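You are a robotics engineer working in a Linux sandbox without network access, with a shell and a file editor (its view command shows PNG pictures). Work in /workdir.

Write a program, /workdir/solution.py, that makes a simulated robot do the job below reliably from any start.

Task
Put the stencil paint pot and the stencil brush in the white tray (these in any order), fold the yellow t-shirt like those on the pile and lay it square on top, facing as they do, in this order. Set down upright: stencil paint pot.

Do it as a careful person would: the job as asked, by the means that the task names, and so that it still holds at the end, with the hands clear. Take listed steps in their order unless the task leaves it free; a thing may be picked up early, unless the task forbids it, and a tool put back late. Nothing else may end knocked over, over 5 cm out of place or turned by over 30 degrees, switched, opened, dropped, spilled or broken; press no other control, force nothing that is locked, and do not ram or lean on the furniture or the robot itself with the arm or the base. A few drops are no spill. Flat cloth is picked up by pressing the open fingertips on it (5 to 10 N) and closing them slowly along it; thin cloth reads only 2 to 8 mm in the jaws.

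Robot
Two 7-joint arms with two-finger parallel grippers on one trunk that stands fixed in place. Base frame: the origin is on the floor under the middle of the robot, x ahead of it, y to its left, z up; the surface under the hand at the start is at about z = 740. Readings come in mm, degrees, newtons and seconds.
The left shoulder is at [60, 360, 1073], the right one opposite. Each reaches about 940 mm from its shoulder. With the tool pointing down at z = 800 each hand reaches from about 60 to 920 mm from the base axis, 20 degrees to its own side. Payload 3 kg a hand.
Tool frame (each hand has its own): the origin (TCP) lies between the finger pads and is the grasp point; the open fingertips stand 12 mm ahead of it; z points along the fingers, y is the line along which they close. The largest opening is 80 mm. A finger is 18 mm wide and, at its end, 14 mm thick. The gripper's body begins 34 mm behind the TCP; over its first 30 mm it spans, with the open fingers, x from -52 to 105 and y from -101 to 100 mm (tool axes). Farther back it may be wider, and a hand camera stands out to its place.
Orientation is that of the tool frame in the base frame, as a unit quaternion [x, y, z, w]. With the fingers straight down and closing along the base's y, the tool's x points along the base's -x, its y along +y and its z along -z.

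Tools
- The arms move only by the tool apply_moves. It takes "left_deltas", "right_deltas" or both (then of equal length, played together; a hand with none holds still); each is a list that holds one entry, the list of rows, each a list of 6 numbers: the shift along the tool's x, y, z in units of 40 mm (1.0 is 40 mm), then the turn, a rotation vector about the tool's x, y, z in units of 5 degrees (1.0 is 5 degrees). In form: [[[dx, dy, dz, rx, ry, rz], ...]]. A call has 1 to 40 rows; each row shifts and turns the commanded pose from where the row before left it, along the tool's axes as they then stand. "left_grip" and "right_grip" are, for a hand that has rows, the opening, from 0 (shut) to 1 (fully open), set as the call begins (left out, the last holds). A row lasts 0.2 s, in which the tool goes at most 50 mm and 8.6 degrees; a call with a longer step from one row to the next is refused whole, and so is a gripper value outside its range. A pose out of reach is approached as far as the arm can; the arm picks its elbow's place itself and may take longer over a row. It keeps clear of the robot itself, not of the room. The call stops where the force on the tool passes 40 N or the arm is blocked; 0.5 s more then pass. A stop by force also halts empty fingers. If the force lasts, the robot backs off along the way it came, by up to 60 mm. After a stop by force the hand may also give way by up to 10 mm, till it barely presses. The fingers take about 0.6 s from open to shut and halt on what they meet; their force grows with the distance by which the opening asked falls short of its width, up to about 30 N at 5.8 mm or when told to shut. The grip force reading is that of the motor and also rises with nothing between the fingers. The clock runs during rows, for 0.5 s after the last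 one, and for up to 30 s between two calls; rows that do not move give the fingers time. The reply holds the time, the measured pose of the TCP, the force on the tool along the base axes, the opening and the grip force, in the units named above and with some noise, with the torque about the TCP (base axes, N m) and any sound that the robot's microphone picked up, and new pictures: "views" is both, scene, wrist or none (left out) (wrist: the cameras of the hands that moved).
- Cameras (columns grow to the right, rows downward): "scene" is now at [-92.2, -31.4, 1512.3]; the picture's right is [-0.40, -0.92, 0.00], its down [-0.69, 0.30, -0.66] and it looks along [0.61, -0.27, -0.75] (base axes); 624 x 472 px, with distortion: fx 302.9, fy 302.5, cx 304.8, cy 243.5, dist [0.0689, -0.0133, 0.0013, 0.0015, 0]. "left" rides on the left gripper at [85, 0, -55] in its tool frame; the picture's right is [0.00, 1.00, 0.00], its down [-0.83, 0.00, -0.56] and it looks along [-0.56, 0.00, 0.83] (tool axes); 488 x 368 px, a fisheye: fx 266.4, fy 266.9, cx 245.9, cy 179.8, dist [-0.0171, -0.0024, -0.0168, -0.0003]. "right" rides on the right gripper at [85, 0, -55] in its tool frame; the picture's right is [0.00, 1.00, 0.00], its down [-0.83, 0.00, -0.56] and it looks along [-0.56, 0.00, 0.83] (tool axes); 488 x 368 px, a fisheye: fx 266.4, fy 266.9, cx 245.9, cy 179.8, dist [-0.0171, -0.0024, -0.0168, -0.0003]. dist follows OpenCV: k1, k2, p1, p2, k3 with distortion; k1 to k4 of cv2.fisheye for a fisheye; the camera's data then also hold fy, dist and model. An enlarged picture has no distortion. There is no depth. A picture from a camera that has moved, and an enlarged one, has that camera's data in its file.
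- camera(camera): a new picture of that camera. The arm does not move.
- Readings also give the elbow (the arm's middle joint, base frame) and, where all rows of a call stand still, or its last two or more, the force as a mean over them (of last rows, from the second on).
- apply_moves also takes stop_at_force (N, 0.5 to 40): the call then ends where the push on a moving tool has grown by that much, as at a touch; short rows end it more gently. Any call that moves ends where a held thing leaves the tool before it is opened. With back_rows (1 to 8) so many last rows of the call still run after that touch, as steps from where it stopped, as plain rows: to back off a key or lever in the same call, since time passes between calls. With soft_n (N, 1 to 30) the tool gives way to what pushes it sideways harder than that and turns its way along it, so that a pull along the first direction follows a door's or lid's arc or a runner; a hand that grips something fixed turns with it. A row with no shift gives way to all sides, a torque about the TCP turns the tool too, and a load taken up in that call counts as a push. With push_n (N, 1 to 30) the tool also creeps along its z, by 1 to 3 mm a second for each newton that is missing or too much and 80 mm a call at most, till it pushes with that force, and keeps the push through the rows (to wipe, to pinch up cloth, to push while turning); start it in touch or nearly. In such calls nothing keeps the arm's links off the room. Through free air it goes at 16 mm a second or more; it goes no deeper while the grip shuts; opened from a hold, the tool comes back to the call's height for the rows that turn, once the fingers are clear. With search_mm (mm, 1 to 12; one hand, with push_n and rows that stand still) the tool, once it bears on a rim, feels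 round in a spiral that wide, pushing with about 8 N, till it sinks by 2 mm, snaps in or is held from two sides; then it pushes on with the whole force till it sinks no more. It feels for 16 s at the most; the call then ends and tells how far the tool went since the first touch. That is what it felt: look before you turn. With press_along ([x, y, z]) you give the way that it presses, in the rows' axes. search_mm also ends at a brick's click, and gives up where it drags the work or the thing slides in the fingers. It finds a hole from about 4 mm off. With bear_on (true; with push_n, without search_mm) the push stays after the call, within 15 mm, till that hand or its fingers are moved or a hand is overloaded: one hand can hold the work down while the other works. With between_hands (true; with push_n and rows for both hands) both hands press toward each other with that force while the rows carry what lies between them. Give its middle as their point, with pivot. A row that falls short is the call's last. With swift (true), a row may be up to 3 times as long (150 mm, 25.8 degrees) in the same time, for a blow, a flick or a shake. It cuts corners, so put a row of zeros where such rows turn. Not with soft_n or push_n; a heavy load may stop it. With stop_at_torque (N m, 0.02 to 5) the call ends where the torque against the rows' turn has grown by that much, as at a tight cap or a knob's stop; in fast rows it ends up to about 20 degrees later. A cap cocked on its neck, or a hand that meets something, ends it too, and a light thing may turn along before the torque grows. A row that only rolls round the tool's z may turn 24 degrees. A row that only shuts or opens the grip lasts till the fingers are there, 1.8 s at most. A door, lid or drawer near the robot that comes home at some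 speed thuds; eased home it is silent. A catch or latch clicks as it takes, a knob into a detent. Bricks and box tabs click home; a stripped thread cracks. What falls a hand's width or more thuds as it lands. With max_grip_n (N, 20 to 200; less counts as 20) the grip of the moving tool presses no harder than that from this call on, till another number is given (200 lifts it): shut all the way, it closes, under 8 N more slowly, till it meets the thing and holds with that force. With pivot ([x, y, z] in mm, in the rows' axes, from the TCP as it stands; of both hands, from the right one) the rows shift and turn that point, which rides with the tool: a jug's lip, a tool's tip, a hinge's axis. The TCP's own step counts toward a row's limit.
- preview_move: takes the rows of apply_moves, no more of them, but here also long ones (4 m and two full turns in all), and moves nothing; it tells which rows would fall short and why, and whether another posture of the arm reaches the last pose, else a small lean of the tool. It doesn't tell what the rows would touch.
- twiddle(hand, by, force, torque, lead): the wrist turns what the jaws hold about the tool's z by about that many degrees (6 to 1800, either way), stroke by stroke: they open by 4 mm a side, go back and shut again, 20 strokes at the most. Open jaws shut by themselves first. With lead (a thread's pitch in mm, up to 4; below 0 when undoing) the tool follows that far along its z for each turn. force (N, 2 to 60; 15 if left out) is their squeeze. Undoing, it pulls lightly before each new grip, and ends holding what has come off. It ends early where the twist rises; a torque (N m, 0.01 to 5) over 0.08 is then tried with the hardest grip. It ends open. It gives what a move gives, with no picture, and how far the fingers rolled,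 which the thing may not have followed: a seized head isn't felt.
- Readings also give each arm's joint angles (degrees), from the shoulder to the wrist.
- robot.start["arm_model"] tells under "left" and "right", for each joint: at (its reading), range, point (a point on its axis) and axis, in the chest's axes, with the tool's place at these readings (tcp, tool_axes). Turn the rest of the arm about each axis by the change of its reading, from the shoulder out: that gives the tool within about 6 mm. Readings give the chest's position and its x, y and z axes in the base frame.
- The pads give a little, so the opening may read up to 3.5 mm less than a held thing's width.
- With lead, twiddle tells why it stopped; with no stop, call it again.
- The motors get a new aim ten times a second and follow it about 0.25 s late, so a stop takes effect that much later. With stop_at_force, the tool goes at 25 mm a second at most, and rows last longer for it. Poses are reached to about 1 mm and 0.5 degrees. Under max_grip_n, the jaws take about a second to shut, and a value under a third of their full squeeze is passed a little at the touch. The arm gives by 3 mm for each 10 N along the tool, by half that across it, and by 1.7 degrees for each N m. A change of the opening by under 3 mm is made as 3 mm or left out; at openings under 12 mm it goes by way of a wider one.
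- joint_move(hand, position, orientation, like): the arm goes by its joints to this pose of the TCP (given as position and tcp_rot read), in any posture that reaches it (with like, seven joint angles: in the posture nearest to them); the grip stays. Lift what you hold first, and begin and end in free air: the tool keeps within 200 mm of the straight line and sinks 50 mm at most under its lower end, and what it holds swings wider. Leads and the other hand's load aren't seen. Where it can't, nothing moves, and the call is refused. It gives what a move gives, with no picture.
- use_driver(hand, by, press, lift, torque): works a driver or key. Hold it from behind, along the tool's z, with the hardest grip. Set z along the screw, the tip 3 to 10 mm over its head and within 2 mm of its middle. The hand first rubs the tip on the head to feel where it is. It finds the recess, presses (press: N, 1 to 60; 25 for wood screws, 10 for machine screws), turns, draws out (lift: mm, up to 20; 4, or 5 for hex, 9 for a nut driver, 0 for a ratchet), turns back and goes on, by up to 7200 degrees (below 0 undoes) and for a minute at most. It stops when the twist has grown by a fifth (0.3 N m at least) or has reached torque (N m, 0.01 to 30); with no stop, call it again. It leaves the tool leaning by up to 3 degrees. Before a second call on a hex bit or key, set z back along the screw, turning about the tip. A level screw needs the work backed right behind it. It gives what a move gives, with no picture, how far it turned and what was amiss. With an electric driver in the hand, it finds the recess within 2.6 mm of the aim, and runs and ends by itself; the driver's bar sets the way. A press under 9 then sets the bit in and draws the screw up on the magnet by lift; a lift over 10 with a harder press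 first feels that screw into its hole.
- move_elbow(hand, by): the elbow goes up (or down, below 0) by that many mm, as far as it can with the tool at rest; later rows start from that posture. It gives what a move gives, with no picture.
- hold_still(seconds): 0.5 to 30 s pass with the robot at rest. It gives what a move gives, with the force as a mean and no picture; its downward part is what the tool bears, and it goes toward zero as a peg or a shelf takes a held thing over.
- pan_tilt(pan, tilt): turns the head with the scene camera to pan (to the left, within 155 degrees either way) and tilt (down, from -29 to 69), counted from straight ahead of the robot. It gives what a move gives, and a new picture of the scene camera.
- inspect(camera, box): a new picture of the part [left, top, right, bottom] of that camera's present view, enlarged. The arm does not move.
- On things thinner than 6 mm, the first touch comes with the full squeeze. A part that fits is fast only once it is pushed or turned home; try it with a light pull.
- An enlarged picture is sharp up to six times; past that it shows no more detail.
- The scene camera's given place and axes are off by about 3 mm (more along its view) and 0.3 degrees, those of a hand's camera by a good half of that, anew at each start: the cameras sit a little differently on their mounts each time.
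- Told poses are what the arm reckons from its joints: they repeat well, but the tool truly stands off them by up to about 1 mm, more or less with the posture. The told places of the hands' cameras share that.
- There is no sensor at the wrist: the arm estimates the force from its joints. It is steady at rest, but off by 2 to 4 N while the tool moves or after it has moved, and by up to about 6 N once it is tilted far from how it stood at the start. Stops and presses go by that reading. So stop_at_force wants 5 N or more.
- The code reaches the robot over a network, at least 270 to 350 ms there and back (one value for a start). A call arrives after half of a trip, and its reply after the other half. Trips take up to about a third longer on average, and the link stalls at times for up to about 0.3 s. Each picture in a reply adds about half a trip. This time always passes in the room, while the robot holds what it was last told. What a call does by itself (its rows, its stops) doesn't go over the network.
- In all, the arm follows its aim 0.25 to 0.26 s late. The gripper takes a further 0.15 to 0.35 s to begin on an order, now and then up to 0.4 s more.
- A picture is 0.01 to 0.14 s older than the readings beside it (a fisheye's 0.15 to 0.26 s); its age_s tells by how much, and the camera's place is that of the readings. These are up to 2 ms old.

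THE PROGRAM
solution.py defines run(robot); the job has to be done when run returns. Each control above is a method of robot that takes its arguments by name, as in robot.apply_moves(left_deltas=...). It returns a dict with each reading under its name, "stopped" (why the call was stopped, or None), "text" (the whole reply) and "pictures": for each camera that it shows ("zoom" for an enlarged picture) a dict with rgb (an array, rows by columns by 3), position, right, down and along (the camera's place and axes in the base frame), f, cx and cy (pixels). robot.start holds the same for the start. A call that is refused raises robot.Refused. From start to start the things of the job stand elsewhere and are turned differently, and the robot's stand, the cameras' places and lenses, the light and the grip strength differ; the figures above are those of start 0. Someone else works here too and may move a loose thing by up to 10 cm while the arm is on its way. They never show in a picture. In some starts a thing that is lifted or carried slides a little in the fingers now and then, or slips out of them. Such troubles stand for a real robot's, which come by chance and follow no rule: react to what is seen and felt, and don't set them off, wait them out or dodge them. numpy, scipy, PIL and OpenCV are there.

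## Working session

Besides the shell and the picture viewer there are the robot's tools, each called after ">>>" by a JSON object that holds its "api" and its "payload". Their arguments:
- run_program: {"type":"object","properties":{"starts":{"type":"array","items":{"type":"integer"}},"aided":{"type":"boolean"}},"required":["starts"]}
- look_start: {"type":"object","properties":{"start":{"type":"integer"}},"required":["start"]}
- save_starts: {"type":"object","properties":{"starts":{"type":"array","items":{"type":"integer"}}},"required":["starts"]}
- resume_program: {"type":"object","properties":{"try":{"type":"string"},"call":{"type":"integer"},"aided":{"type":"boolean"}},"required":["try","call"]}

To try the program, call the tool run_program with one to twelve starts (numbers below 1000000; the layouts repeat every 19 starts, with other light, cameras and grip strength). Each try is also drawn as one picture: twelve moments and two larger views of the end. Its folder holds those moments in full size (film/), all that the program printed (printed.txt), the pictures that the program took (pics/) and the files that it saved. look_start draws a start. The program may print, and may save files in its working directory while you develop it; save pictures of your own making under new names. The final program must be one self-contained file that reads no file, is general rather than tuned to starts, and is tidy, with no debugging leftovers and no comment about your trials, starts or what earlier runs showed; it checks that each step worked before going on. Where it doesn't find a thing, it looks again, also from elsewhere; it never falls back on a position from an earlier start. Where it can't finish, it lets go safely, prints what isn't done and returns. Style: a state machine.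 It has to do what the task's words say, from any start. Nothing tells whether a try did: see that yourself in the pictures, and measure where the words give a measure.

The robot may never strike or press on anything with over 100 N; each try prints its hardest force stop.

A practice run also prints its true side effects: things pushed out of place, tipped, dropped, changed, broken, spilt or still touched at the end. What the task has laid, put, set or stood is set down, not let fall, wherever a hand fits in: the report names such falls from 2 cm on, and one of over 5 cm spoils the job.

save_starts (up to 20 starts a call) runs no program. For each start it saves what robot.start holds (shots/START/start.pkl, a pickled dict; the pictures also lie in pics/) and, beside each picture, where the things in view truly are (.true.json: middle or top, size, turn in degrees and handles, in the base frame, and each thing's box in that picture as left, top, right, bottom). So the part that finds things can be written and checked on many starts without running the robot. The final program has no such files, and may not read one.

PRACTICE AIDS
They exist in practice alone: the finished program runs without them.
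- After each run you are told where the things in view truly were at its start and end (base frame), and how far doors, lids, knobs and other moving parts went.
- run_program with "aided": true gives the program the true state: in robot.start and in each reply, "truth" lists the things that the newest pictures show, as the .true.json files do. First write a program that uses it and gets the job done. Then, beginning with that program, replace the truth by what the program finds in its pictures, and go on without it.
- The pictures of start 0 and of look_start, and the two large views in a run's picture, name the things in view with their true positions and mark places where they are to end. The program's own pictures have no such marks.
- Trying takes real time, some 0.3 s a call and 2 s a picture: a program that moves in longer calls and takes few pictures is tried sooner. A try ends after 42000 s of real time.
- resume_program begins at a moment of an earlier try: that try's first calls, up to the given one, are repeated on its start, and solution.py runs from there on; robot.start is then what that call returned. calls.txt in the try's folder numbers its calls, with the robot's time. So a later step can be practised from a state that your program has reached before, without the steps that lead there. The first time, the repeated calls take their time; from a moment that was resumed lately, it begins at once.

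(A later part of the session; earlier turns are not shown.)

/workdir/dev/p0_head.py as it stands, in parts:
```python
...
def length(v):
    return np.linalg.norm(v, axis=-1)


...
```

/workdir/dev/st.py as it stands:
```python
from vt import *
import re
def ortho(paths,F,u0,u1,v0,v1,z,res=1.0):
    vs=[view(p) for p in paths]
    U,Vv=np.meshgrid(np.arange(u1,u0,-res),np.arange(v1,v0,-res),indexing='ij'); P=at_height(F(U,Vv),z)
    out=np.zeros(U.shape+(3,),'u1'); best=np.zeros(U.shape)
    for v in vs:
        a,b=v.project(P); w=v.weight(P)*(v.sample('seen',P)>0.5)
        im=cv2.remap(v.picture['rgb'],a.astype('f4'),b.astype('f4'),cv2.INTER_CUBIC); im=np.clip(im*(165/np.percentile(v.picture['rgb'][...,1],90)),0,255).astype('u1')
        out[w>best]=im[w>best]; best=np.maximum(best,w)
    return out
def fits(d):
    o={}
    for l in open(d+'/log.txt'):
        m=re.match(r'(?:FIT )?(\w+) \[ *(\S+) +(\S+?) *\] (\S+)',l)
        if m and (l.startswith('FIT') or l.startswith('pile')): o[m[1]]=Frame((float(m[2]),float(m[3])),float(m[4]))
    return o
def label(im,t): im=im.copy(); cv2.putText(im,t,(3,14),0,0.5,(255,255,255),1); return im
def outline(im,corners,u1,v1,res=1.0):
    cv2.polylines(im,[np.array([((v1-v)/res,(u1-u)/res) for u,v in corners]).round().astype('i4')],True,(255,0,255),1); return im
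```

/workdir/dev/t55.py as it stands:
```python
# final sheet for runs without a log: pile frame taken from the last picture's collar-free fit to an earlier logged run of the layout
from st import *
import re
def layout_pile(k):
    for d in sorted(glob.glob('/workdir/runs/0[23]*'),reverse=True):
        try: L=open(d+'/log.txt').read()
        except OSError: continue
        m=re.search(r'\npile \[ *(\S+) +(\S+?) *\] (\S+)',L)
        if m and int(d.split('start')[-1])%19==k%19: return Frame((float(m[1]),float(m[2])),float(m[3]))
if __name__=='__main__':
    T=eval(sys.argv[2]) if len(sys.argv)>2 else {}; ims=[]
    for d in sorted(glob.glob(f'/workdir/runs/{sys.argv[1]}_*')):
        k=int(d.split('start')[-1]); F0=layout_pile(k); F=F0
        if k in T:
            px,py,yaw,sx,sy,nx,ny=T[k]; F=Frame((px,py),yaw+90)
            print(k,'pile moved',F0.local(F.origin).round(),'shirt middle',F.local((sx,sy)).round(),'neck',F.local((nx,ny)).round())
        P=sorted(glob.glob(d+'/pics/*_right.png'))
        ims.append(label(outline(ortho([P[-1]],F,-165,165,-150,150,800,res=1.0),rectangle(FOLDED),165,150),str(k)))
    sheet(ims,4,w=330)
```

```bash
cd /workdir; sed -n 286,345p dev/p5_job.py; cat dev/p4_fold.py
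```

```text
        self.holding = set(hands)
        for attempt in range(3):
            if attempt:
                arms.move({h: raised(arms.pose(h), 6) for h in hands}, grip=opening + 8 * attempt)
            arms.stay(hands, 4 if attempt else 3, push_n=PINCH_PUSH)
            arms.stay(hands, 4, grip=0, push_n=PINCH_PUSH)
            hands = [h for h in hands if arms.gap(h) < 1]
            if not hands:
                return
        raise Setback('the fingers caught no cloth')

    def draw(self, *waypoints, **options):
        """Move the hands with the cloth, which has to stay in the fingers."""
        for _ in range(MOST_VISITS):
            reply = self.arms.move(*waypoints, **options)
            if min(self.arms.gap(h) for h in self.holding) < 1:
                raise Setback('the cloth slipped from the fingers')
            if not reply['stopped']:
                return reply
            waypoints = self.arms.ahead(waypoints)
        raise Setback('the hands keep stopping with the cloth')

    def release(self, opening):
        self.arms.stay(sorted(self.holding), grip=opening)
        self.holding = set()

    def slide(self, poses, opening):
        """Press the open right hand on the cloth and slide it through poses."""
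        arms = self.arms
        arms.move(dict(right=raised(poses[0], 100)), dict(right=poses[0]), grip=opening)
        arms.stay(['right'], 4, push_n=SLIDE_PUSH)
        sink = arms.pose('right')[2] - 0.3 * SLIDE_PUSH - poses[0][2]
        arms.move(*[dict(right=raised(p, sink)) for p in poses[1:]], step=18, push_n=SLIDE_PUSH)
        arms.move(dict(right=raised(arms.pose('right'), 80)))

    def look_along(self, frame, *way_there):
        """The views of both hands from the two ends of the shirt."""
        over = dict(left=pose(frame(50, 0), 1020, frame.angle), right=pose(frame(390, 0), 1020, frame.angle + 180))
        views = self.views(self.arms.move(*way_there, over, views='wrist'), *HANDS)
        return [view.without(self.pile.place(rectangle(FOLDED)), PILE_TOP) for view in views]

    # -------- folding

    def prepare_fold(self):
        """Find the flat shirt and the pile afresh."""
        self.begin_again = self.prepare_fold
        self.shirt = self.search('the t-shirt, lying flat,', find_shirt)
        self.pile = self.search_pile(self.shirt.place(SHIRT))
        self.arms.move(dict(right=pose(self.shirt(200, 0), 1000)))
        return self.draw_nearer

    def draw_nearer(self):
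        """Slide the flat shirt toward the robot where a hand would not reach its hold."""
        plan = plan_slide(self.arms, self.shirt, self.pile, self.tray, self.table_edge)
        if plan:
            press, way = plan
            self.slide([pose(xy, CLOTH_Z, self.shirt.angle) for xy in (press, press + way)], opening=60)
            self.shirt = self.search('the t-shirt, lying flat,', find_shirt)
        return self.fold_first_side



# ---------------------------------------------------------------- planning for the tray

CARRY_HEIGHT = 51.0              # of an item's foot over the table: clear of the tray's rim


def tray_walls(tray):
    return np.array([[x, y, 4.0, TRAY_RIM] for x, y in along_outline(tray.place(rectangle(np.subtract(TRAY, 8))))[0]])


def room_for(part, size, bottom, xy, obstacles):
    """How far a box, placed at each xy, stays from the obstacles that reach up to its bottom."""
    obstacles = obstacles[obstacles[:, 3] > bottom - 2]
    distances = box_distance(part, size, obstacles[:, :2] - np.asarray(xy)[..., None, :]) - obstacles[:, 2]
    return distances.min(-1, initial=99.0)


def hand_room(xy, z, yaw, opening, obstacles):
    """How far the jaws and the body of a hand that points down stay from the obstacles."""
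    hand = Frame((0, 0), yaw)
    return np.minimum(room_for(hand, (18, opening + 30), z - 12, xy, obstacles),
                      room_for(hand.moved(-26, 0), (157, 202), z + 34, xy, obstacles))


def plan_grip(arms, found, obstacles, liked_yaw):
    """The pose and the opening to take an item with, and the room that leaves."""
    item, frame, width = found.item, found.frame, 2 * found.item.radius
    easiest = arms.easiest_yaw('left', frame.origin)
    if found.upright:           # for want of room by its very top
        grips = [(pose(frame.origin, z, yaw), dislike + 0.01 * abs(yaw - liked_yaw))
                 for z, dislike in ((found.hold, 0), (found.top + 2, 9)) for yaw in easiest + np.arange(-135, 136, 15)]
    else:                       # with the camera at its top if it has to be stood up; for want of room off its middle
        yaw = easiest + wrap(frame.angle + 180 - easiest, 360 if item.must_stand else 180)
        grips = [(pose(frame(u, 0), found.hold, yaw), 0.4 * abs(u)) for u in (0, 8, -8, 15, -15)]
    plans = []
    for grip, dislike in grips:
        for spare in (34, 22, 12):
            room = hand_room(grip[:2], grip[2], grip[3], width + spare, obstacles)
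            plans.append((min(room, 8) + 0.1 * spare - dislike, grip, width + spare, room))
    return max(plans, key=lambda plan: plan[0])[1:]


def plan_spot(arms, held, tray, others):
    """Where in the tray to set an item, and the hand's yaw: with room to let go, and for the other item."""
    spots = tray(*np.meshgrid(np.arange(-48, 49, 4), np.arange(-36, 37, 4))).reshape(-1, 2)
    obstacles = np.r_[tray_walls(tray), others]
    z = held.hold - held.floor + TRAY_FLOOR
    easiest = arms.easiest_yaw('left', tray.origin)
    side = heading(80 if held.item is BRUSH else -100)      # the tall brush goes to the side away from the shirt
    liking = 0.1 * (spots - tray.origin) @ side - 0.3 * np.maximum(arms.radius('left', spots) - 785, 0)
    plans = []
    for yaw in easiest + np.arange(-135, 136, 15):
        body = room_for(Frame((0, 0), yaw), (2 * held.extent[-1], 0), TRAY_FLOOR, spots, obstacles) - held.item.radius
        room = np.minimum(body, hand_room(spots, z, yaw, 2 * held.item.radius + 12, obstacles))
        merit = np.minimum(room, 12) + liking - 0.01 * abs(yaw - easiest)
        plans.append((merit.max(), spots[merit.argmax()], yaw))
    return max(plans, key=lambda plan: plan[0])[1:]


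def plan_way(arms, start, spot, radius, obstacles):
    """A point to carry an item by, so that it passes clear of what stands taller than it is carried."""
    points = np.r_[[(start + spot) / 2], spot + 110 * heading(np.arange(0, 360, 15)).T]
    shares = np.linspace(0, 1, 25)[:, None, None]
    path = np.r_[start + shares * (points - start), points + shares * (spot - points)]
    room = room_for(Frame((0, 0), 0), (0, 0), TABLE + CARRY_HEIGHT - 15, path, obstacles) - radius
    detour = length(points - start) + length(spot - points) + 5 * np.maximum(arms.radius('left', points) - 800, 0)
    return points[np.argmax(np.minimum(room, 30).sum(0) - 0.05 * detour + 10 * np.minimum(room.min(0), 10))]


# ---------------------------------------------------------------- planning the folds

CLOTH_Z = TABLE + 16             # TCP height with the fingertips just over flat cloth
LIFT_LINE = 95.0                 # the first fold runs this far from the shirt's middle line
HEM_HOLD, SHOULDER_HOLD = 18.0, 403.0
LAID_LINE = -62.0                # where the hands end, across the shirt, when it lies on its face
SIDE_HOLDS = {'left': (16.0, 156.0), 'right': (318.0, 230.0)}
HEM_SPREAD = 70.0                # the hands hold the hem this far to each side
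HEM_DRAG = 118.0                 # lifting the hem draws the shirt this far toward the hands
NEAREST, FARTHEST = 410.0, 782.0  # from its shoulder, a hand with the fingers straight down


def reach_margin(arms, hand, xy):
    r = arms.radius(hand, xy)
    return np.minimum(r - NEAREST, FARTHEST - r)


def plan_slide(arms, shirt, pile, tray, table_edge):
    """Where to press on the shirt and how far to draw it, so that both hands reach their holds."""
    edge = along_outline(shirt.place(SHIRT), spacing=20)[0]
    holds = {'left': shirt(HEM_HOLD, LIFT_LINE), 'right': shirt(SHOULDER_HOLD, LIFT_LINE)}
    if min(reach_margin(arms, h, holds[h]) for h in HANDS) > -5:
        return None
    plans = []
    for slant in range(-20, 31, 5):
        way = -heading(shirt.angle - slant)
        press = shirt(25, 215 * np.tan(np.radians(slant)))      # in line with the shirt's middle
        for distance in range(20, 300, 10):
            swept = edge + np.linspace(20, distance, 8)[:, None, None] * way
            room = min(box_distance(pile, FOLDED, swept).min(), box_distance(tray, TRAY, swept).min(),
                       swept[..., 0].min() - table_edge + 25)
            reach = min(reach_margin(arms, h, holds[h] + distance * way) for h in HANDS)
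            merit = 2 * min(reach, 10) + min(room, 25) - 0.1 * distance - 0.2 * abs(slant)
            plans.append((merit, press, distance * way))
    return max(plans, key=lambda plan: plan[0])[1:]


def plan_lay(arms, pile, tray, obstacles, table_edge):
    """The frame to lay the shirt in, from which every later hold is in reach and clear."""
    holds = [('left', HEM_HOLD, LAID_LINE), ('right', SHOULDER_HOLD, LAID_LINE),
             ('left', *SIDE_HOLDS['left']), ('right', *SIDE_HOLDS['right']), ('right', 325, -30),
             ('left', 10, HEM_SPREAD), ('right', 10, -HEM_SPREAD), ('right', 225 - HEM_DRAG, 0),
             ('left', 410 - HEM_DRAG, HEM_SPREAD), ('right', 410 - HEM_DRAG, -HEM_SPREAD)]
    cloth = along_outline(one_side_folded(95, 95), spacing=30)[0]
    origins = np.stack(np.meshgrid(np.arange(250, 620, 10), np.arange(-250, 320, 10)), -1).reshape(-1, 2)
    plans = []
    for angle in range(-90, -25, 5):
        axes = Frame((0, 0), angle)
        edge = origins[:, None] + axes.place(cloth)
        margins = [reach_margin(arms, h, origins + axes(u, v)) for h, u, v in holds]
        margins += [box_distance(pile, FOLDED, edge).min(1) - 30, box_distance(tray, TRAY, edge).min(1) - 25,
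                    edge[..., 0].min(1) - table_edge - 20]
        margins += [hand_room(origins + axes(*hold), CLOTH_Z, angle + turn, 52, obstacles) - 15
                    for hold, turn in ((SIDE_HOLDS['left'], 0), (SIDE_HOLDS['right'], 180), ((10, HEM_SPREAD), -90))]
        merit = np.minimum(np.min(margins, 0), 20) - 0.1 * abs(angle + 55)
        plans.append((merit.max(), Frame(origins[merit.argmax()], angle)))
    return max(plans, key=lambda plan: plan[0])[1]


# ---------------------------------------------------------------- planning the way onto the pile

EDGE_INSET = 12.0                # the hand holds the folded shirt this far inside its lower edge
ROLL = 215.0                     # turned over, that edge has come this far beyond the collar
TOW_LEAD = 100.0                 # the hand runs this far ahead of where the drawn shirt bears
TOW_REACH = 878.0
TOW_END = -101.0                 # where the hand lets go, from the middle of the pile
TOW_STEP = 20.0
LAST_BEND, LAST_RUN = 120.0, 100.0
SWERVE = (0.3, 0.7, 1.0, 0.9, 0.65, 0.35, 0.12, 0.0, 0.0)      # of the last steps, to swing the collar's end aside


def beyond_reach(arms, frames):
    return np.maximum(arms.radius('right', [frame.origin for frame in frames]) - TOW_REACH, 0)


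def drawn_in(arms, frames):
    return [Frame(frame.origin - far * arms.outward('right', frame.origin), frame.angle)
            for frame, far in zip(frames, beyond_reach(arms, frames))]


def way_back(end, legs):
    """The hand's frames, a step apart, back from the end over legs that are each a distance and a turn.

    The shirt trails the hand like a cart: the legs are its way, and the hand swings wider.
    """
    counts = [int(round(distance / TOW_STEP)) for distance, _ in legs]
    turns = np.repeat([turn / max(n, 1) for (_, turn), n in zip(legs, counts)], counts)
    frames, cart = [end], end.moved(-TOW_LEAD, 0)
    for turn in ndimage.gaussian_filter1d(turns, 1.2):
        cart = cart.moved(0, 0, turn / 2).moved(-TOW_STEP, 0, turn / 2)
        frames.append(cart.moved(TOW_LEAD, 0))
    return frames


def plan_tow(arms, shirt, along, pile, obstacles, table_edge):
    """The frame from which to turn the folded shirt over, and the hand's frames from there to the pile.

    The way passes beyond the pile and bends round onto it, with as long a straight run as the arm reaches.
    """
    end, bend = pile.moved(TOW_END, 0, -180), 75
    for run in np.arange(LAST_RUN, 30, -TOW_STEP):
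        last_legs = [(run, 0), (np.radians(bend) * LAST_BEND, bend)]
        short = beyond_reach(arms, way_back(end, last_legs + [(100, 10)])).max()
        if short == 0:
            break
    plans = []
    for distance in range(340, 721, 60):
        for turn in range(0, int(np.degrees(distance / 270)), 6):
            for straight in (0, 120):
                way = way_back(end, last_legs + [(straight, 0), (distance - straight, turn)])[::-1]
                start = way[0].moved(-ROLL - along / 2, 0)
                hold = start(EDGE_INSET - along / 2, 0)
                swept = np.r_[along_outline(start.moved(130, 0).place(rectangle((along + 260, 190))), spacing=30)[0],
                              [frame(0, 100) for frame in way]]
                margin = min(0, room_for(Frame((0, 0), 0), (0, 0), TABLE, swept, obstacles).min() - 25,
                             hand_room(hold, CLOTH_Z - 14, start.angle + 90, 45, obstacles) - 15,
                             swept[:, 0].min() - table_edge, reach_margin(arms, 'right', vec(hold, start.origin)).min(),
                             short - beyond_reach(arms, way).max())
                effort = 0.03 * length(start.origin - shirt.origin) + 0.1 * abs(start.angle - shirt.angle)
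                stretch = 0.1 * max(0, arms.radius('right', way[0].origin) - 770)
                plans.append((3 * margin - effort - stretch - 0.3 * turn ** 2 / (distance - straight), start, way))
    _, start, way = max(plans, key=lambda plan: plan[0])
    cart, trailed = way[0](-TOW_LEAD, 0), []
    for frame in drawn_in(arms, way):
        trailed.append(Frame(frame.origin, start.angle + wrap(bearing(frame.origin - cart) - start.angle + 90) - 90))
        cart = trailed[-1](-TOW_LEAD, 0)
    return start, trailed


def steer(arms, hand, turn, way, pile):
    """The last steps of a way, swerving so that a shirt which trails the hand with that turn ends square."""
    slant, askew = (wrap(frame.angle - pile.angle + 180) for frame in (hand, way[-1]))
    turn = 5 - 0.4 * slant if turn is None else turn
    drift = 42 + 2.2 * turn + 0.62 * slant + 1.5 * pile.local(hand.origin)[1]      # of the collar, with no swerve
    aside = np.clip(-1.1 * drift, -70, 35)
    shares = np.linspace(0, 1, len(way))
    return drawn_in(arms, [Frame(frame.origin + swerve * aside * pile.v, frame.angle - share * askew)
                           for frame, swerve, share in zip(way, SWERVE, shares)])
```

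```bash
cd /workdir; cat dev/p0_head.py; cat dev/t56.py; cat dev/x6.py; cat dev/w_log.py; ls runs | tail -40
```

```text
"""Put the paint pot and the brush in the tray, fold the t-shirt and lay it on the pile.

The shirt is lifted along one fold line and laid down on its face, which folds that side in.
The other side and then the hem are folded over it. The right hand takes the folded shirt by its
lower edge, turns it over and draws it onto the pile from the far side, so that the collar ends there.
Lengths are in mm, angles in degrees, forces in N; places are in the base frame.
"""
import copy
import itertools

import cv2
import numpy as np
from scipy import ndimage, optimize
from scipy.spatial.transform import Rotation

TABLE = 740.0
OPEN = 80.0
HANDS = ('left', 'right')

# The flat shirt: u runs from the hem to the collar, v to the left. One half, from the hem round.
SHIRT_HALF = [(0, 166), (260, 167), (250, 205), (340, 259), (400, 160), (435, 72), (448, 54), (433, 0)]
SHIRT_LENGTH = 448.0
FOLDED = (229.0, 189.0)          # length and width of the shirts on the pile
PILE_TOP = TABLE + 42
TRAY = (150.0, 130.0)
TRAY_RIM = TABLE + 40
TRAY_FLOOR = TABLE + 4


class Trouble(Exception):
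    """The job cannot go on."""


class Setback(Exception):
    """A step went wrong; the hands let go, and it is begun again with a fresh look."""


# ---------------------------------------------------------------- geometry

def vec(*values):
    return np.array(values, float)


def heading(angle):
    return vec(np.cos(np.radians(angle)), np.sin(np.radians(angle)))


def bearing(v):
    return float(np.degrees(np.arctan2(v[1], v[0])))


def unit(v):
    return v / max(length(v), 1e-9)


def wrap(angle, period=360):
    return (angle + period / 2) % period - period / 2


def length(v):
    return np.linalg.norm(v, axis=-1)


def at_height(xy, z):
    xy = np.asarray(xy, float)
    return np.concatenate([xy, np.full(xy.shape[:-1] + (1,), z)], -1)


class Frame:
    """Axes on the table: u along the angle, v to the left of it."""

    def __init__(self, origin, angle):
        self.origin, self.angle = np.array(origin, float), float(angle)
        self.u, self.v = heading(angle), heading(angle + 90)

    def __call__(self, u, v):
        return self.origin + np.multiply.outer(u, self.u) + np.multiply.outer(v, self.v)

    def place(self, uv):
        return self(*np.moveaxis(np.asarray(uv, float), -1, 0))

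    def local(self, xy):
        return (np.asarray(xy, float) - self.origin) @ np.array([self.u, self.v]).T

    def moved(self, u, v, turn=0.0):
        return Frame(self(u, v), self.angle + turn)

    def toward(self, other, share):
        return Frame(self.origin + share * (other.origin - self.origin),
                     self.angle + share * wrap(other.angle - self.angle))

    def near(self, other, distance, turn, period=360):
        return length(other.origin - self.origin) < distance and abs(wrap(other.angle - self.angle, period)) < turn


def mirrored(half):
    return [(u, -v) for u, v in reversed(half)]


def rectangle(size):
    a, b = size[0] / 2, size[1] / 2
    return [(-a, b), (a, b), (a, -b), (-a, -b)]


def rounded(size, cut=7):
    a, b = size[0] / 2, size[1] / 2
    half = [(-a, b - cut), (cut - a, b), (a - cut, b), (a, b - cut)]
    return half + mirrored(half)


def along_outline(corners, counts=None, spacing=10.0):
    """Points on a clockwise outline, their outward normals, and how many lie on each side."""
    starts = np.asarray(corners, float)
    sides = np.roll(starts, -1, 0) - starts
    if counts is None:
        counts = np.maximum(1, length(sides) // spacing).astype(int)
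    side = np.repeat(np.arange(len(starts)), counts)
    share = np.concatenate([(np.arange(n) + 0.5) / n for n in counts])
    normals = sides[:, ::-1] * (-1, 1) / np.maximum(length(sides), 1e-6)[:, None]
    return starts[side] + share[:, None] * sides[side], normals[side], counts


def box_distance(frame, size, xy):
    """How far points lie outside a rectangle (below 0: inside it)."""
    beyond = np.abs(frame.local(xy)) - np.asarray(size) / 2
    return length(np.maximum(beyond, 0)) + np.minimum(beyond.max(-1), 0)


SHIRT = SHIRT_HALF + mirrored(SHIRT_HALF[:-1])

from t55 import *
ims=[]
for k in sys.argv[2:]:
    d=glob.glob(f'/workdir/runs/{sys.argv[1]}_start{k}')[0]; F=layout_pile(int(k)); P=sorted(glob.glob(d+'/pics/*_right.png'))[:-1]
    S=[]
    for p in P[::-1]:
        v=view(p)
        if v.position[2]>1000 or length(v.position[:2]-F.origin)>260: break
        S.append((p,v))
    out=[]
    for p,v in S[::-1]:
        R=np.array([v.picture[a] for a in ('right','down','along')]); X=-0.829*R[1]-0.559*R[2]; Z=-0.559*R[1]+0.829*R[2]; tcp=v.position-85*X+55*Z
        out.append((int(F.local(tcp[:2])[0]),int(tcp[2]),float(pile_slide(v,F))))
        ims.append(label(draw(v,along_outline(F.place(rectangle(FOLDED)))[0],782),f'{k} {out[-1]}'))
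    print(k,out)
sheet(ims[:24],6,w=260)
def neck(s, tag):
    t = TRUTH['yellow t-shirt']; p = s.arms.pose('right')
    log('NECK', tag, 'hand', s.pile.local(p[:2]), p[2], wrap(p[3]-90-s.pile.angle+90)-90, 'centre', s.pile.local(t['centre'][:2]), 'neck', s.pile.local(t['neck'][:2]), t['neck'][2], 'top', t['top_z'], 'pile', *[s.pile.local(x['centre'][:2]) for n, x in TRUTH.items() if 'folded' in n])
_along = Job.tow_along
def x_along(s, frames):
    v = _along(s, frames); s.nn = getattr(s, 'nn', 0)+1; neck(s, s.nn); return v
Job.tow_along = x_along
_trailing = find_trailing
def find_trailing(view, hand):
    x = _trailing(view, hand); log('TRAIL', x, 'hand', fr(hand)); find_trailing.n += 1
    return None if find_trailing.n == 1 else x
find_trailing.n = 0
_move = Arms.move
def x_move(s, *w, **k):
    r = _move(s, *w, **k)
    if list(w[0]) == ['left'] and w[0]['left'][2] == 1200:
        v = View(r['pictures']['left'], True); c, q = v.project(np.array([TRUTH['yellow t-shirt']['neck']], float))
        c, q = int(np.clip(c[0], 70, 410)), int(np.clip(q[0], 55, 310)); s.call('inspect', camera='left', box=[c-68, q-51, c+68, q+51])
    return r
Arms.move = x_move
_steer = steer
def steer(arms, hand, turn, way, pile):
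    true = wrap(bearing(np.array(TRUTH['yellow t-shirt']['neck'][:2])-hand.origin)-hand.angle-180)
    w = _steer(arms, hand, true, way, pile); log('STEER turn', true, 'askew', wrap(way[-1].angle - pile.angle + 180), 'aside', (w[2].origin-way[2].origin) @ pile.v, 'seen', turn); return w
_slide = pile_slide
def pile_slide(v, p): x = _slide(v, p); log('SLID', x); return x
_collar = find_collar
def find_collar(*a): x = _collar(*a); log('COLLAR', *x); return x
def HOOK(s, name, nxt):
    if name == 'turn_over': neck(s, 'roll')
    if name == 'lay_down': log('pile', fr(s.pile))
    if name == 'check_pile': neck(s, 'end')
    return nxt


# ---- development wrapper
import os, time, traceback
T0 = time.time(); LOG = open('log.txt', 'w'); START = int(os.getcwd().split('start')[-1]); TRUTH = {}
def log(*a): print(*[np.round(x, 1) if isinstance(x, (np.ndarray, float)) else x for x in a], file=LOG, flush=True)
def fr(F): return f'{F.origin.round(1)} {F.angle:.1f}'
_call = Arms.call
def call(s, name, **k):
    rep = _call(s, name, **k); st = s.state; s.n = getattr(s, 'n', 0)+1
    for t in rep.get('truth', None) or []: TRUTH[t['name']+(str(int(t['centre'][2] > 760)) if 'folded' in t['name'] else '')] = t
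    hs = [h for h in HANDS if h+'_deltas' in k or k.get('hand') == h]
    log('  ', s.n, name[:5], 't', st['t'], 'w%.0f' % (time.time()-T0), *[f"| {h[0]} {' '.join('%.0f' % x for x in s.pose(h))} F{st[h+'_contact_force'][2]} gap {st[h+'_finger_gap']} q {np.round(st[h+'_joint angles'])[[0, 1, 2, 4, 5]].astype(int)} el {np.round(st[h+'_elbow'][1:]).astype(int)}" for h in hs], 'STOP '+rep['stopped'][:70] if rep.get('stopped') else '', *rep.get('pictures', {}))
    for l in rep['text'].split('\n'):
        if any(w in l for w in ('reach', 'short', 'sound', 'heard')): log('   NOTE', l)
    return rep
Arms.call = call
_fit = Fit.__init__
def fit_init(s, *a, **k): _fit(s, *a, **k); log('   fit', fr(s.frame), s.sizes, 'agree %.2f' % s.agreement)
Fit.__init__ = fit_init
_find = find_item
def find_item(view, item, *a):
    f = _find(view, item, *a); t = TRUTH.get(item.name)
    log('   item', item.name, f and (f.upright, fr(f.frame)), 'truth', t and (t['centre'], t['tilt']), 'ERR %.1f' % length(f.frame.origin-t['centre'][:2]) if f and t else '')
    return f
def wrap_state(name):
    inner = getattr(Job, name)
    def state(s):
        log('STATE', name)
        try: nxt = inner(s)
        except (Setback, Trouble) as e: log('RAISED', repr(e)); log('TRUTH', TRUTH.get('yellow t-shirt')); raise
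        if name == 'check_first_side': log('FIT A', fr(s.shirt))
        if name == 'check_second_side': log('FIT B', fr(s.strip))
        if name == 'check_fold': log('FIT package', fr(s.shirt)); log('pile', fr(s.pile)); log('tow start', fr(s.tow_start))
        if name == 'check_tray': log('tray', fr(s.tray), TRUTH.get('white tray', {}).get('centre'))
        if name in ('check_second_side', 'check_fold', 'line_up', 'check_pile'): log('TRUTH', TRUTH.get('yellow t-shirt'))
        return HOOK(s, name, nxt)
    state.__name__ = name; setattr(Job, name, state)
for _n in 'look_around look_for_item pick_up roll_clear stand_up put_in_tray check_tray prepare_fold draw_nearer fold_first_side check_first_side fold_second_side check_second_side fold_hem check_fold line_up turn_over tow draw_on lay_down pat_flat check_pile'.split(): wrap_state(_n)
def HOOK(s, name, nxt): return nxt
def run(robot):
    try: Job(robot).run()
    except Exception as e: log(traceback.format_exc()); print('ERROR', repr(e)[:100])
029_start196
029_start197
029_start198
029_start199
030_start200
030_start201
030_start202
030_start203
030_start204
030_start205
030_start206
030_start207
030_start208
030_start209
030_start212
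030_start215
031_start221
031_start227
031_start228
031_start231
031_start234
031_start250
031_start253
031_start269
031_start272
031_start288
031_start291
031_start307
032_start320
032_start321
032_start322
032_start323
032_start324
032_start325
032_start326
032_start327
032_start328
032_start329
032_start330
032_start331
```

```bash
cd /workdir/dev; cat t55.py; echo ------; cat t43.py; echo -----; cat t24.py; ls ../runs/032_start320; tail -5 ../runs/032_start320/printed.txt; sed -n '/^def pile_slide/,$p' p3_find.py
```

```text
# final sheet for runs without a log: pile frame taken from the last picture's collar-free fit to an earlier logged run of the layout
from st import *
import re
def layout_pile(k):
    for d in sorted(glob.glob('/workdir/runs/0[23]*'),reverse=True):
        try: L=open(d+'/log.txt').read()
        except OSError: continue
        m=re.search(r'\npile \[ *(\S+) +(\S+?) *\] (\S+)',L)
        if m and int(d.split('start')[-1])%19==k%19: return Frame((float(m[1]),float(m[2])),float(m[3]))
if __name__=='__main__':
    T=eval(sys.argv[2]) if len(sys.argv)>2 else {}; ims=[]
    for d in sorted(glob.glob(f'/workdir/runs/{sys.argv[1]}_*')):
        k=int(d.split('start')[-1]); F0=layout_pile(k); F=F0
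        if k in T:
            px,py,yaw,sx,sy,nx,ny=T[k]; F=Frame((px,py),yaw+90)
            print(k,'pile moved',F0.local(F.origin).round(),'shirt middle',F.local((sx,sy)).round(),'neck',F.local((nx,ny)).round())
        P=sorted(glob.glob(d+'/pics/*_right.png'))
        ims.append(label(outline(ortho([P[-1]],F,-165,165,-150,150,800,res=1.0),rectangle(FOLDED),165,150),str(k)))
    sheet(ims,4,w=330)
------
# true corners of the laid shirt in the true pile frame (from the logs)
from st import *
import ast,sys
for d in sorted(glob.glob(f'/workdir/runs/{sys.argv[1]}_*')):
    T=[ast.literal_eval(l[6:]) for l in open(d+'/log.txt') if l.startswith('TRUTH {')]; F=fits(d)['pile']; t=T[-1]
    c=F.local(np.array(t['corners'])[:,:2]); c=c[np.argsort(np.arctan2(c[:,1],c[:,0]))]
    print(d[-3:],c.round().astype(int).tolist(),'neck',F.local(t['neck'][:2]).round(),'top',t['top_z'])
-----
# final state sheet: ortho of last right picture in the pile frame
from st import *
import sys
run=sys.argv[1]; ims=[]
for d in sorted(glob.glob(f'/workdir/runs/{run}_*')):
    if len(sys.argv)>2 and d.split('start')[-1] not in sys.argv[2:]: continue
    F=fits(d).get('pile')
    if F is None: continue
    P=sorted(glob.glob(d+'/pics/*_right.png'))
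    im=ortho([P[-1]],F,-165,165,-150,150,800,res=1.0)
    ims.append(label(outline(im,rectangle(FOLDED),165,150),d.split('start')[-1]))
sheet(ims,4 if len(ims)>6 else 3,w=330)
calls.txt
film
film.png
pics
printed.txt
solution.py
Done.
def pile_slide(view, pile):
    """How far the pile's lower edge has come out of its frame."""
    points = pile(-FOLDED[0] / 2, np.linspace(0, 60, 13))
    offsets, seen = edge_offsets(view, 'cloth', points, np.tile(-pile.u, (len(points), 1)), PILE_TOP - 8, 60)
    return np.median(offsets[seen]) if seen.sum() > 3 else 0.0


def find_collar(view, frame, z):
    """Where the collar's seam shows on a folded shirt, as the place of the neck in its frame; and how clearly."""
    plane = Map([view], frame, (-10, 170), (-130, 130), z, cell=1.5)
    light, yellow = plane['light'], ndimage.minimum_filter(plane['yellow'], 3)
    darker = np.clip(cv2.medianBlur(light.astype('f4'), 5) - light, -0.03, 0.03) * yellow / 0.03
    darker = ndimage.maximum_filter(ndimage.gaussian_filter(darker, 0.7), 2)
    v = np.linspace(-46, 46, 40)
    necks = np.stack(np.meshgrid(np.arange(60, 140, 1.5), np.arange(-70, 70, 1.5)), -1).reshape(-1, 1, 2)
    best = (-1, None)
    for turn in range(-20, 21, 5):
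        for depth in (32, 38, 44):
            seam = necks + Frame((0, 0), turn)(depth * (v / 46) ** 2 - 48, v)
            cells = (seam - (plane.u[0, 0], plane.v[0, 0])) / plane.cell
            score = ndimage.map_coordinates(darker, np.moveaxis(cells, -1, 0), order=1).mean(1)
            best = max(best, (score.max(), tuple(necks[score.argmax(), 0])))
    return vec(*best[1]), best[0]


def lies_square(view, pile):
    """Whether the top shirt has its collar and its print where the pile's are, and hangs over nowhere."""
    neck, clearness = find_collar(view, pile, PILE_TOP + 10)
    flower, area = middle_of([view], 'red', pile, 170, PILE_TOP + 18)
    plane = Map([view], pile, (-220, 220), (-200, 200), PILE_TOP + 5)
    overhang = plane['cloth'][box_distance(pile, FOLDED, plane.xy) > 25].sum() * plane.cell ** 2
    return (clearness > 0.35 and np.abs(neck - (105, 4)).max() < 26 and overhang < 100
            and area > 3500 and np.abs(pile.local(flower) - (-53, 6)).max() < 25)
```

```bash
cd /workdir/dev; cat p1_arms.py; cat mk.sh build.sh
```

```text
# ---------------------------------------------------------------- arms

FINGERS_DOWN = np.diag([-1.0, 1.0, -1.0])
UPPER_ARM, FOREARM, HAND_LENGTH, WRIST_OFFSET = 326.6, 392.7, 207.0, 88.0
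LONGEST_STRETCH, LEAST_WRIST_BEND = 704.0, 5.0


def pose(xy, z, yaw=0.0, lean=(0.0, 0.0)):
    """A hand's pose: the TCP, the yaw, and how far the fingers point away from straight down.

    The fingers close across the yaw's direction, and the hand's camera looks along it.
    """
    return vec(xy[0], xy[1], z, yaw, lean[0], lean[1])


def raised(p, dz):
    return p + vec(0, 0, dz, 0, 0, 0)


def lean_matrix(lean):
    return Rotation.from_rotvec(np.radians([lean[1], -lean[0], 0])).as_matrix()


def tool_axes(p):
    return lean_matrix(p[4:]) @ Rotation.from_euler('z', p[3], degrees=True).as_matrix() @ FINGERS_DOWN


def row_between(a, b):
    axes = tool_axes(a)
    turn = Rotation.from_matrix(axes.T @ tool_axes(b)).as_rotvec()
    return np.r_[axes.T @ (b[:3] - a[:3]) / 40, np.degrees(turn) / 5]


class Arms:
    """Moves the hands through poses and keeps the newest readings."""

    def __init__(self, robot):
        self.robot = robot
        self.state = dict(robot.start)
        chest = np.array(self.state['chest position'])
        self.shoulder = {h: chest + self.state['arm_model'][h]['point'][0] for h in HANDS}
        self.pressed_in = {h: np.zeros(3) for h in HANDS}

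    def call(self, name, **arguments):
        reply = getattr(self.robot, name)(**arguments)
        self.state.update(reply)
        return reply

    def gap(self, hand):
        return self.state[hand + '_finger_gap']

    def radius(self, hand, xy):
        return length(np.asarray(xy) - self.shoulder[hand][:2])

    def outward(self, hand, xy):
        return unit(xy - self.shoulder[hand][:2])

    def pose(self, hand):
        position = np.array(self.state[hand + '_position'], float)
        axes = Rotation.from_quat(self.state[hand + '_tcp_rot']).as_matrix()
        fingers = axes[:, 2]
        sideways = max(length(fingers[:2]), 1e-9)
        lean = fingers[:2] / sideways * np.degrees(np.arctan2(sideways, -fingers[2]))
        yaw = bearing((lean_matrix(lean).T @ axes @ FINGERS_DOWN)[:, 0])
        middle = self.easiest_yaw(hand, position[:2])
        return np.r_[position, middle + wrap(yaw - middle), lean]

    def easiest_yaw(self, hand, xy):
        """The yaw in the middle of the last joint's range."""
        return bearing(self.outward(hand, xy)) + (45 if hand == 'right' else -45)

    def within_reach(self, hand, p):
        """The pose, leant just enough that the arm is not stretched nor its wrist straight."""
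        outward = self.outward(hand, p[:2])
        extra = np.arange(-40, 60, 0.25)
        lean = np.radians(p[4:] @ outward + extra)
        r = self.radius(hand, p[:2]) - HAND_LENGTH * np.sin(lean) - WRIST_OFFSET * np.cos(lean)
        z = p[2] - self.shoulder[hand][2] + HAND_LENGTH * np.cos(lean) - WRIST_OFFSET * np.sin(lean)
        stretch = np.hypot(r, z)
        cosine = (FOREARM ** 2 + stretch ** 2 - UPPER_ARM ** 2) / (2 * FOREARM * stretch)
        bend = np.degrees(np.arctan2(z, r) - np.arccos(np.clip(cosine, -1, 1)) - lean) + 78
        fault = np.maximum(stretch - LONGEST_STRETCH, 0) + np.maximum(LEAST_WRIST_BEND - bend, 0)
        return p + np.r_[0, 0, 0, 0, outward * extra[np.argmin(10 * fault + np.abs(extra))]]

    def steps(self, start, end, step):
        """Poses, one for each row, that take the hands straight from one waypoint to the next."""
        count = max(1, *(int(np.ceil(length(end[h][:3] - start[h][:3]) / step)) for h in end))
        while True:
            steps = [{h: self.within_reach(h, start[h] + share * (end[h] - start[h])) for h in end}
                     for share in np.arange(1, count + 1) / count]
            turn = max(5 * length(row_between(a[h], b[h])[3:]) for a, b in zip([start] + steps, steps) for h in end)
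            if turn <= 8.0 or count > 200:
                return steps
            count = max(count + 1, int(count * min(turn / 8.0, 1.5)))

    def ahead(self, waypoints):
        """The waypoints that remain after the one nearest to the hands, at least the last."""
        nearest = np.argmin([sum(length(self.pose(h)[:3] - p[:3]) for h, p in w.items()) for w in waypoints])
        return waypoints[nearest + 1:] or waypoints[-1:]

    def move(self, *waypoints, step=45.0, grip=None, views='none', tries=3, **options):
        """Go through waypoints, each a dict of poses by hand. The grip is the opening in mm."""
        hands = list(waypoints[0])
        path = [{h: self.pose(h) + np.r_[self.pressed_in[h], 0, 0, 0] for h in hands}]
        for waypoint in waypoints:
            path += self.steps(path[-1], {h: self.within_reach(h, waypoint[h]) for h in hands}, step)
        if views != 'none':     # pictures are older than the readings, so the hands come to rest first
            path += path[-1:] * 2
        goal = path[-1]
        while True:
            rows = {h: [row_between(a[h], b[h]).tolist() for a, b in zip(path, path[1:41])] for h in hands}
            path = path[40:]
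            reply = self.play(rows, grip, views='none' if len(path) > 1 else views, **options)
            if reply['stopped'] or len(path) <= 1:
                break
        if reply['stopped'] or max(length(self.pose(h)[:3] - goal[h][:3]) for h in hands) < 25:
            return reply
        if tries == 1:
            raise Setback('a hand fell short of its pose')
        return self.move(*self.ahead(waypoints), step=step, grip=grip, views=views, tries=tries - 1, **options)

    def stay(self, hands, rows=1, grip=None, **options):
        return self.play({h: [[0.0] * 6] * rows for h in hands}, grip, **options)

    def play(self, rows, grip, **options):
        for h in rows:
            options[h + '_deltas'] = [rows[h]]
            if grip is not None:
                options[h + '_grip'] = grip / OPEN
        reply = self.call('apply_moves', **options)
        for h in rows:      # the arm gives 0.3 mm for each newton that it pushes with
            self.pressed_in[h] = tool_axes(self.pose(h))[:, 2] * 0.3 * options.get('push_n', 0)
        if reply['stopped'] and 'left the tool' not in reply['stopped'] and 'stop_at_force' not in options:
            raise Setback('the arm was ' + reply['stopped'])
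        return reply

    def untwist(self, hand):
        """In free air, bring an elbow that has wandered to the side back over the hand's way out."""
        joints = self.state[hand + '_joint angles']
        if abs(joints[2]) < 25:
            return
        p = self.pose(hand)
        side = 1 if hand == 'right' else -1
        way = bearing(self.outward(hand, p[:2]))
        like = [side * way, joints[1], 0.0, joints[3], 0.0, joints[5], side * float(way - p[3])]
        try:
            self.call('joint_move', hand=hand, position=p[:3].tolist(),
                      orientation=list(self.state[hand + '_tcp_rot']), like=like)
        except self.robot.Refused:
            pass
#!/bin/bash
# mock on the given starts, two at a time
cd /workdir; printf '%s\n' "$@" | xargs -P2 -I{} sh -c 'OMP_NUM_THREADS=1 OPENBLAS_NUM_THREADS=1 python3 dev/mock.py {} > /tmp/mock_{}.txt 2>&1'
for k in "$@"; do cut -c1-170 /tmp/mock_$k.txt | awk '/^MOCK/{n++; if(n<3)print; next}{print $0 (n?" mock lines " n:""); n=0}'; done
#!/bin/bash
cd /workdir/dev; cat p0_head.py p1_arms.py p2_see.py p3_find.py p4_fold.py p5_job.py "$@" > ../solution.py
```

```bash
cd /workdir/dev; rm -f /tmp/m.png; for r in 028 030 031; do echo $r; python3 t43.py $r; done; python3 - <<'E'
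from t55 import *
for k in range(19):
    F=layout_pile(k); e=F(-114.5,0); print(k,F.origin.round(),round(F.angle),'near edge',e.round(),'r',round(float(length(e-(60,-360)))),'left r',round(float(length(e-(60,360)))))
E
python3 t24.py 028
```

```text
028
159 [[-101, -88], [107, -90], [109, 81], [-91, 90]] neck [113.  -3.] top 816.0
168 [[-105, -85], [100, -84], [95, 92], [-100, 88]] neck [105.   3.] top 822.0
169 [[-89, -79], [93, -78], [94, 87], [-109, 91]] neck [105.  -2.] top 839.0
170 [[-101, -92], [87, -99], [104, 82], [-97, 84]] neck [106.  -8.] top 818.0
171 [[-96, -73], [102, -90], [92, 91], [-101, 89]] neck [103.   9.] top 835.0
172 [[-104, -89], [114, -45], [92, 80], [-106, 90]] neck [100.   5.] top 814.0
173 [[-103, -88], [102, -60], [78, 101], [-108, 88]] neck [100.  16.] top 825.0
174 [[-107, -90], [100, -70], [87, 95], [-113, 87]] neck [103.   6.] top 818.0
175 [[-91, -92], [109, -80], [97, 102], [-100, 87]] neck [105.  18.] top 814.0
176 [[-104, -89], [94, -81], [96, 93], [-102, 94]] neck [110.   5.] top 820.0
177 [[-109, -81], [88, -105], [91, 93], [-88, 91]] neck [106. -20.] top 818.0
187 [[-98, -84], [104, -86], [99, 91], [-95, 90]] neck [109.   3.] top 823.0
030
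200 [[-102, -93], [102, -85], [97, 89], [-105, 79]] neck [108.  -0.] top 809.0
201 [[-104, -88], [98, -87], [97, 90], [-108, 91]] neck [111.   4.] top 810.0
202 [[-118, -85], [81, -94], [60, 102], [-113, 89]] neck [ 83. -10.] top 813.0
203 [[-120, -84], [92, -105], [106, 72], [-88, 89]] neck [106. -18.] top 813.0
204 [[-105, -89], [106, -86], [105, 91], [-102, 84]] neck [113.   2.] top 818.0
205 [[-107, -83], [100, -95], [103, 80], [-98, 86]] neck [108.  -7.] top 816.0
206 [[-107, -88], [115, -81], [103, 92], [-100, 88]] neck [110.   6.] top 812.0
207 [[-104, -90], [113, -73], [98, 84], [-105, 88]] neck [112.  -5.] top 814.0
208 [[-103, -83], [104, -49], [81, 101], [-117, 85]] neck [96. 22.] top 816.0
209 [[-113, -83], [99, -79], [102, 86], [-95, 84]] neck [107.  -1.] top 815.0
212 [[-98, -89], [104, -51], [73, 116], [-127, 86]] neck [101.  34.] top 812.0
215 [[-110, -90], [90, -95], [93, 83], [-107, 91]] neck [101.  -5.] top 814.0
031
221 [[-106, -93], [101, -70], [90, 95], [-103, 95]] neck [106.   5.] top 816.0
227 [[-98, -90], [85, -82], [89, 83], [-106, 96]] neck [96. -6.] top 814.0
228 [[-96, -92], [101, -79], [95, 93], [-111, 89]] neck [109.  13.] top 811.0
231 [[-123, -88], [101, -64], [81, 86], [-112, 91]] neck [96. -8.] top 815.0
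234 [[-94, -79], [105, -89], [98, 90], [-104, 89]] neck [111.   0.] top 815.0
250 [[-112, -93], [115, -50], [84, 91], [-118, 89]] neck [103.   4.] top 814.0
253 [[-106, -90], [109, -83], [102, 84], [-98, 88]] neck [112.  -4.] top 815.0
269 [[-104, -87], [110, -76], [97, 94], [-110, 91]] neck [111.   5.] top 810.0
272 [[-113, -85], [98, -97], [98, 94], [-109, 95]] neck [116.   5.] top 810.0
288 [[-91, -79], [116, -71], [99, 87], [-104, 85]] neck [113.  -2.] top 815.0
291 [[-109, -90], [101, -97], [98, 82], [-107, 88]] neck [109. -10.] top 810.0
307 [[-92, -85], [86, -89], [95, 91], [-109, 94]] neck [109.   2.] top 818.0
0 [ 574. -801.] -22 near edge [ 468. -757.] r 569 left r 1189
1 [ 545. -586.] -26 near edge [ 442. -537.] r 421 left r 975
2 [ 614. -665.] -15 near edge [ 503. -635.] r 521 left r 1089
3 [ 787. -735.] -3 near edge [ 672. -729.] r 715 left r 1250
4 [ 691. -726.] 27 near edge [ 589. -778.] r 674 left r 1255
5 [ 627. -532.] -11 near edge [ 515. -510.] r 479 left r 982
6 [ 731. -765.] -13 near edge [ 620. -739.] r 676 left r 1234
7 [ 526. -645.] 8 near edge [ 412. -660.] r 462 left r 1079
8 [ 616. -686.] -6 near edge [ 502. -674.] r 542 left r 1124
9 [ 695. -670.] 35 near edge [ 601. -735.] r 658 left r 1221
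10 [ 554. -644.] 32 near edge [ 458. -705.] r 527 left r 1137
11 [ 627. -636.] 15 near edge [ 517. -666.] r 550 left r 1123
12 [ 710. -668.] 14 near edge [ 598. -695.] r 634 left r 1185
13 [ 611. -711.] -24 near edge [ 507. -664.] r 541 left r 1118
14 [ 536. -635.] 28 near edge [ 435. -689.] r 499 left r 1114
15 [ 690. -690.] 17 near edge [ 580. -724.] r 635 left r 1202
16 [ 620. -660.] -15 near edge [ 509. -630.] r 524 left r 1087
17 [ 686. -654.] 18 near edge [ 577. -690.] r 613 left r 1170
18 [ 584. -520.] -2 near edge [ 470. -516.] r 439 left r 968
```

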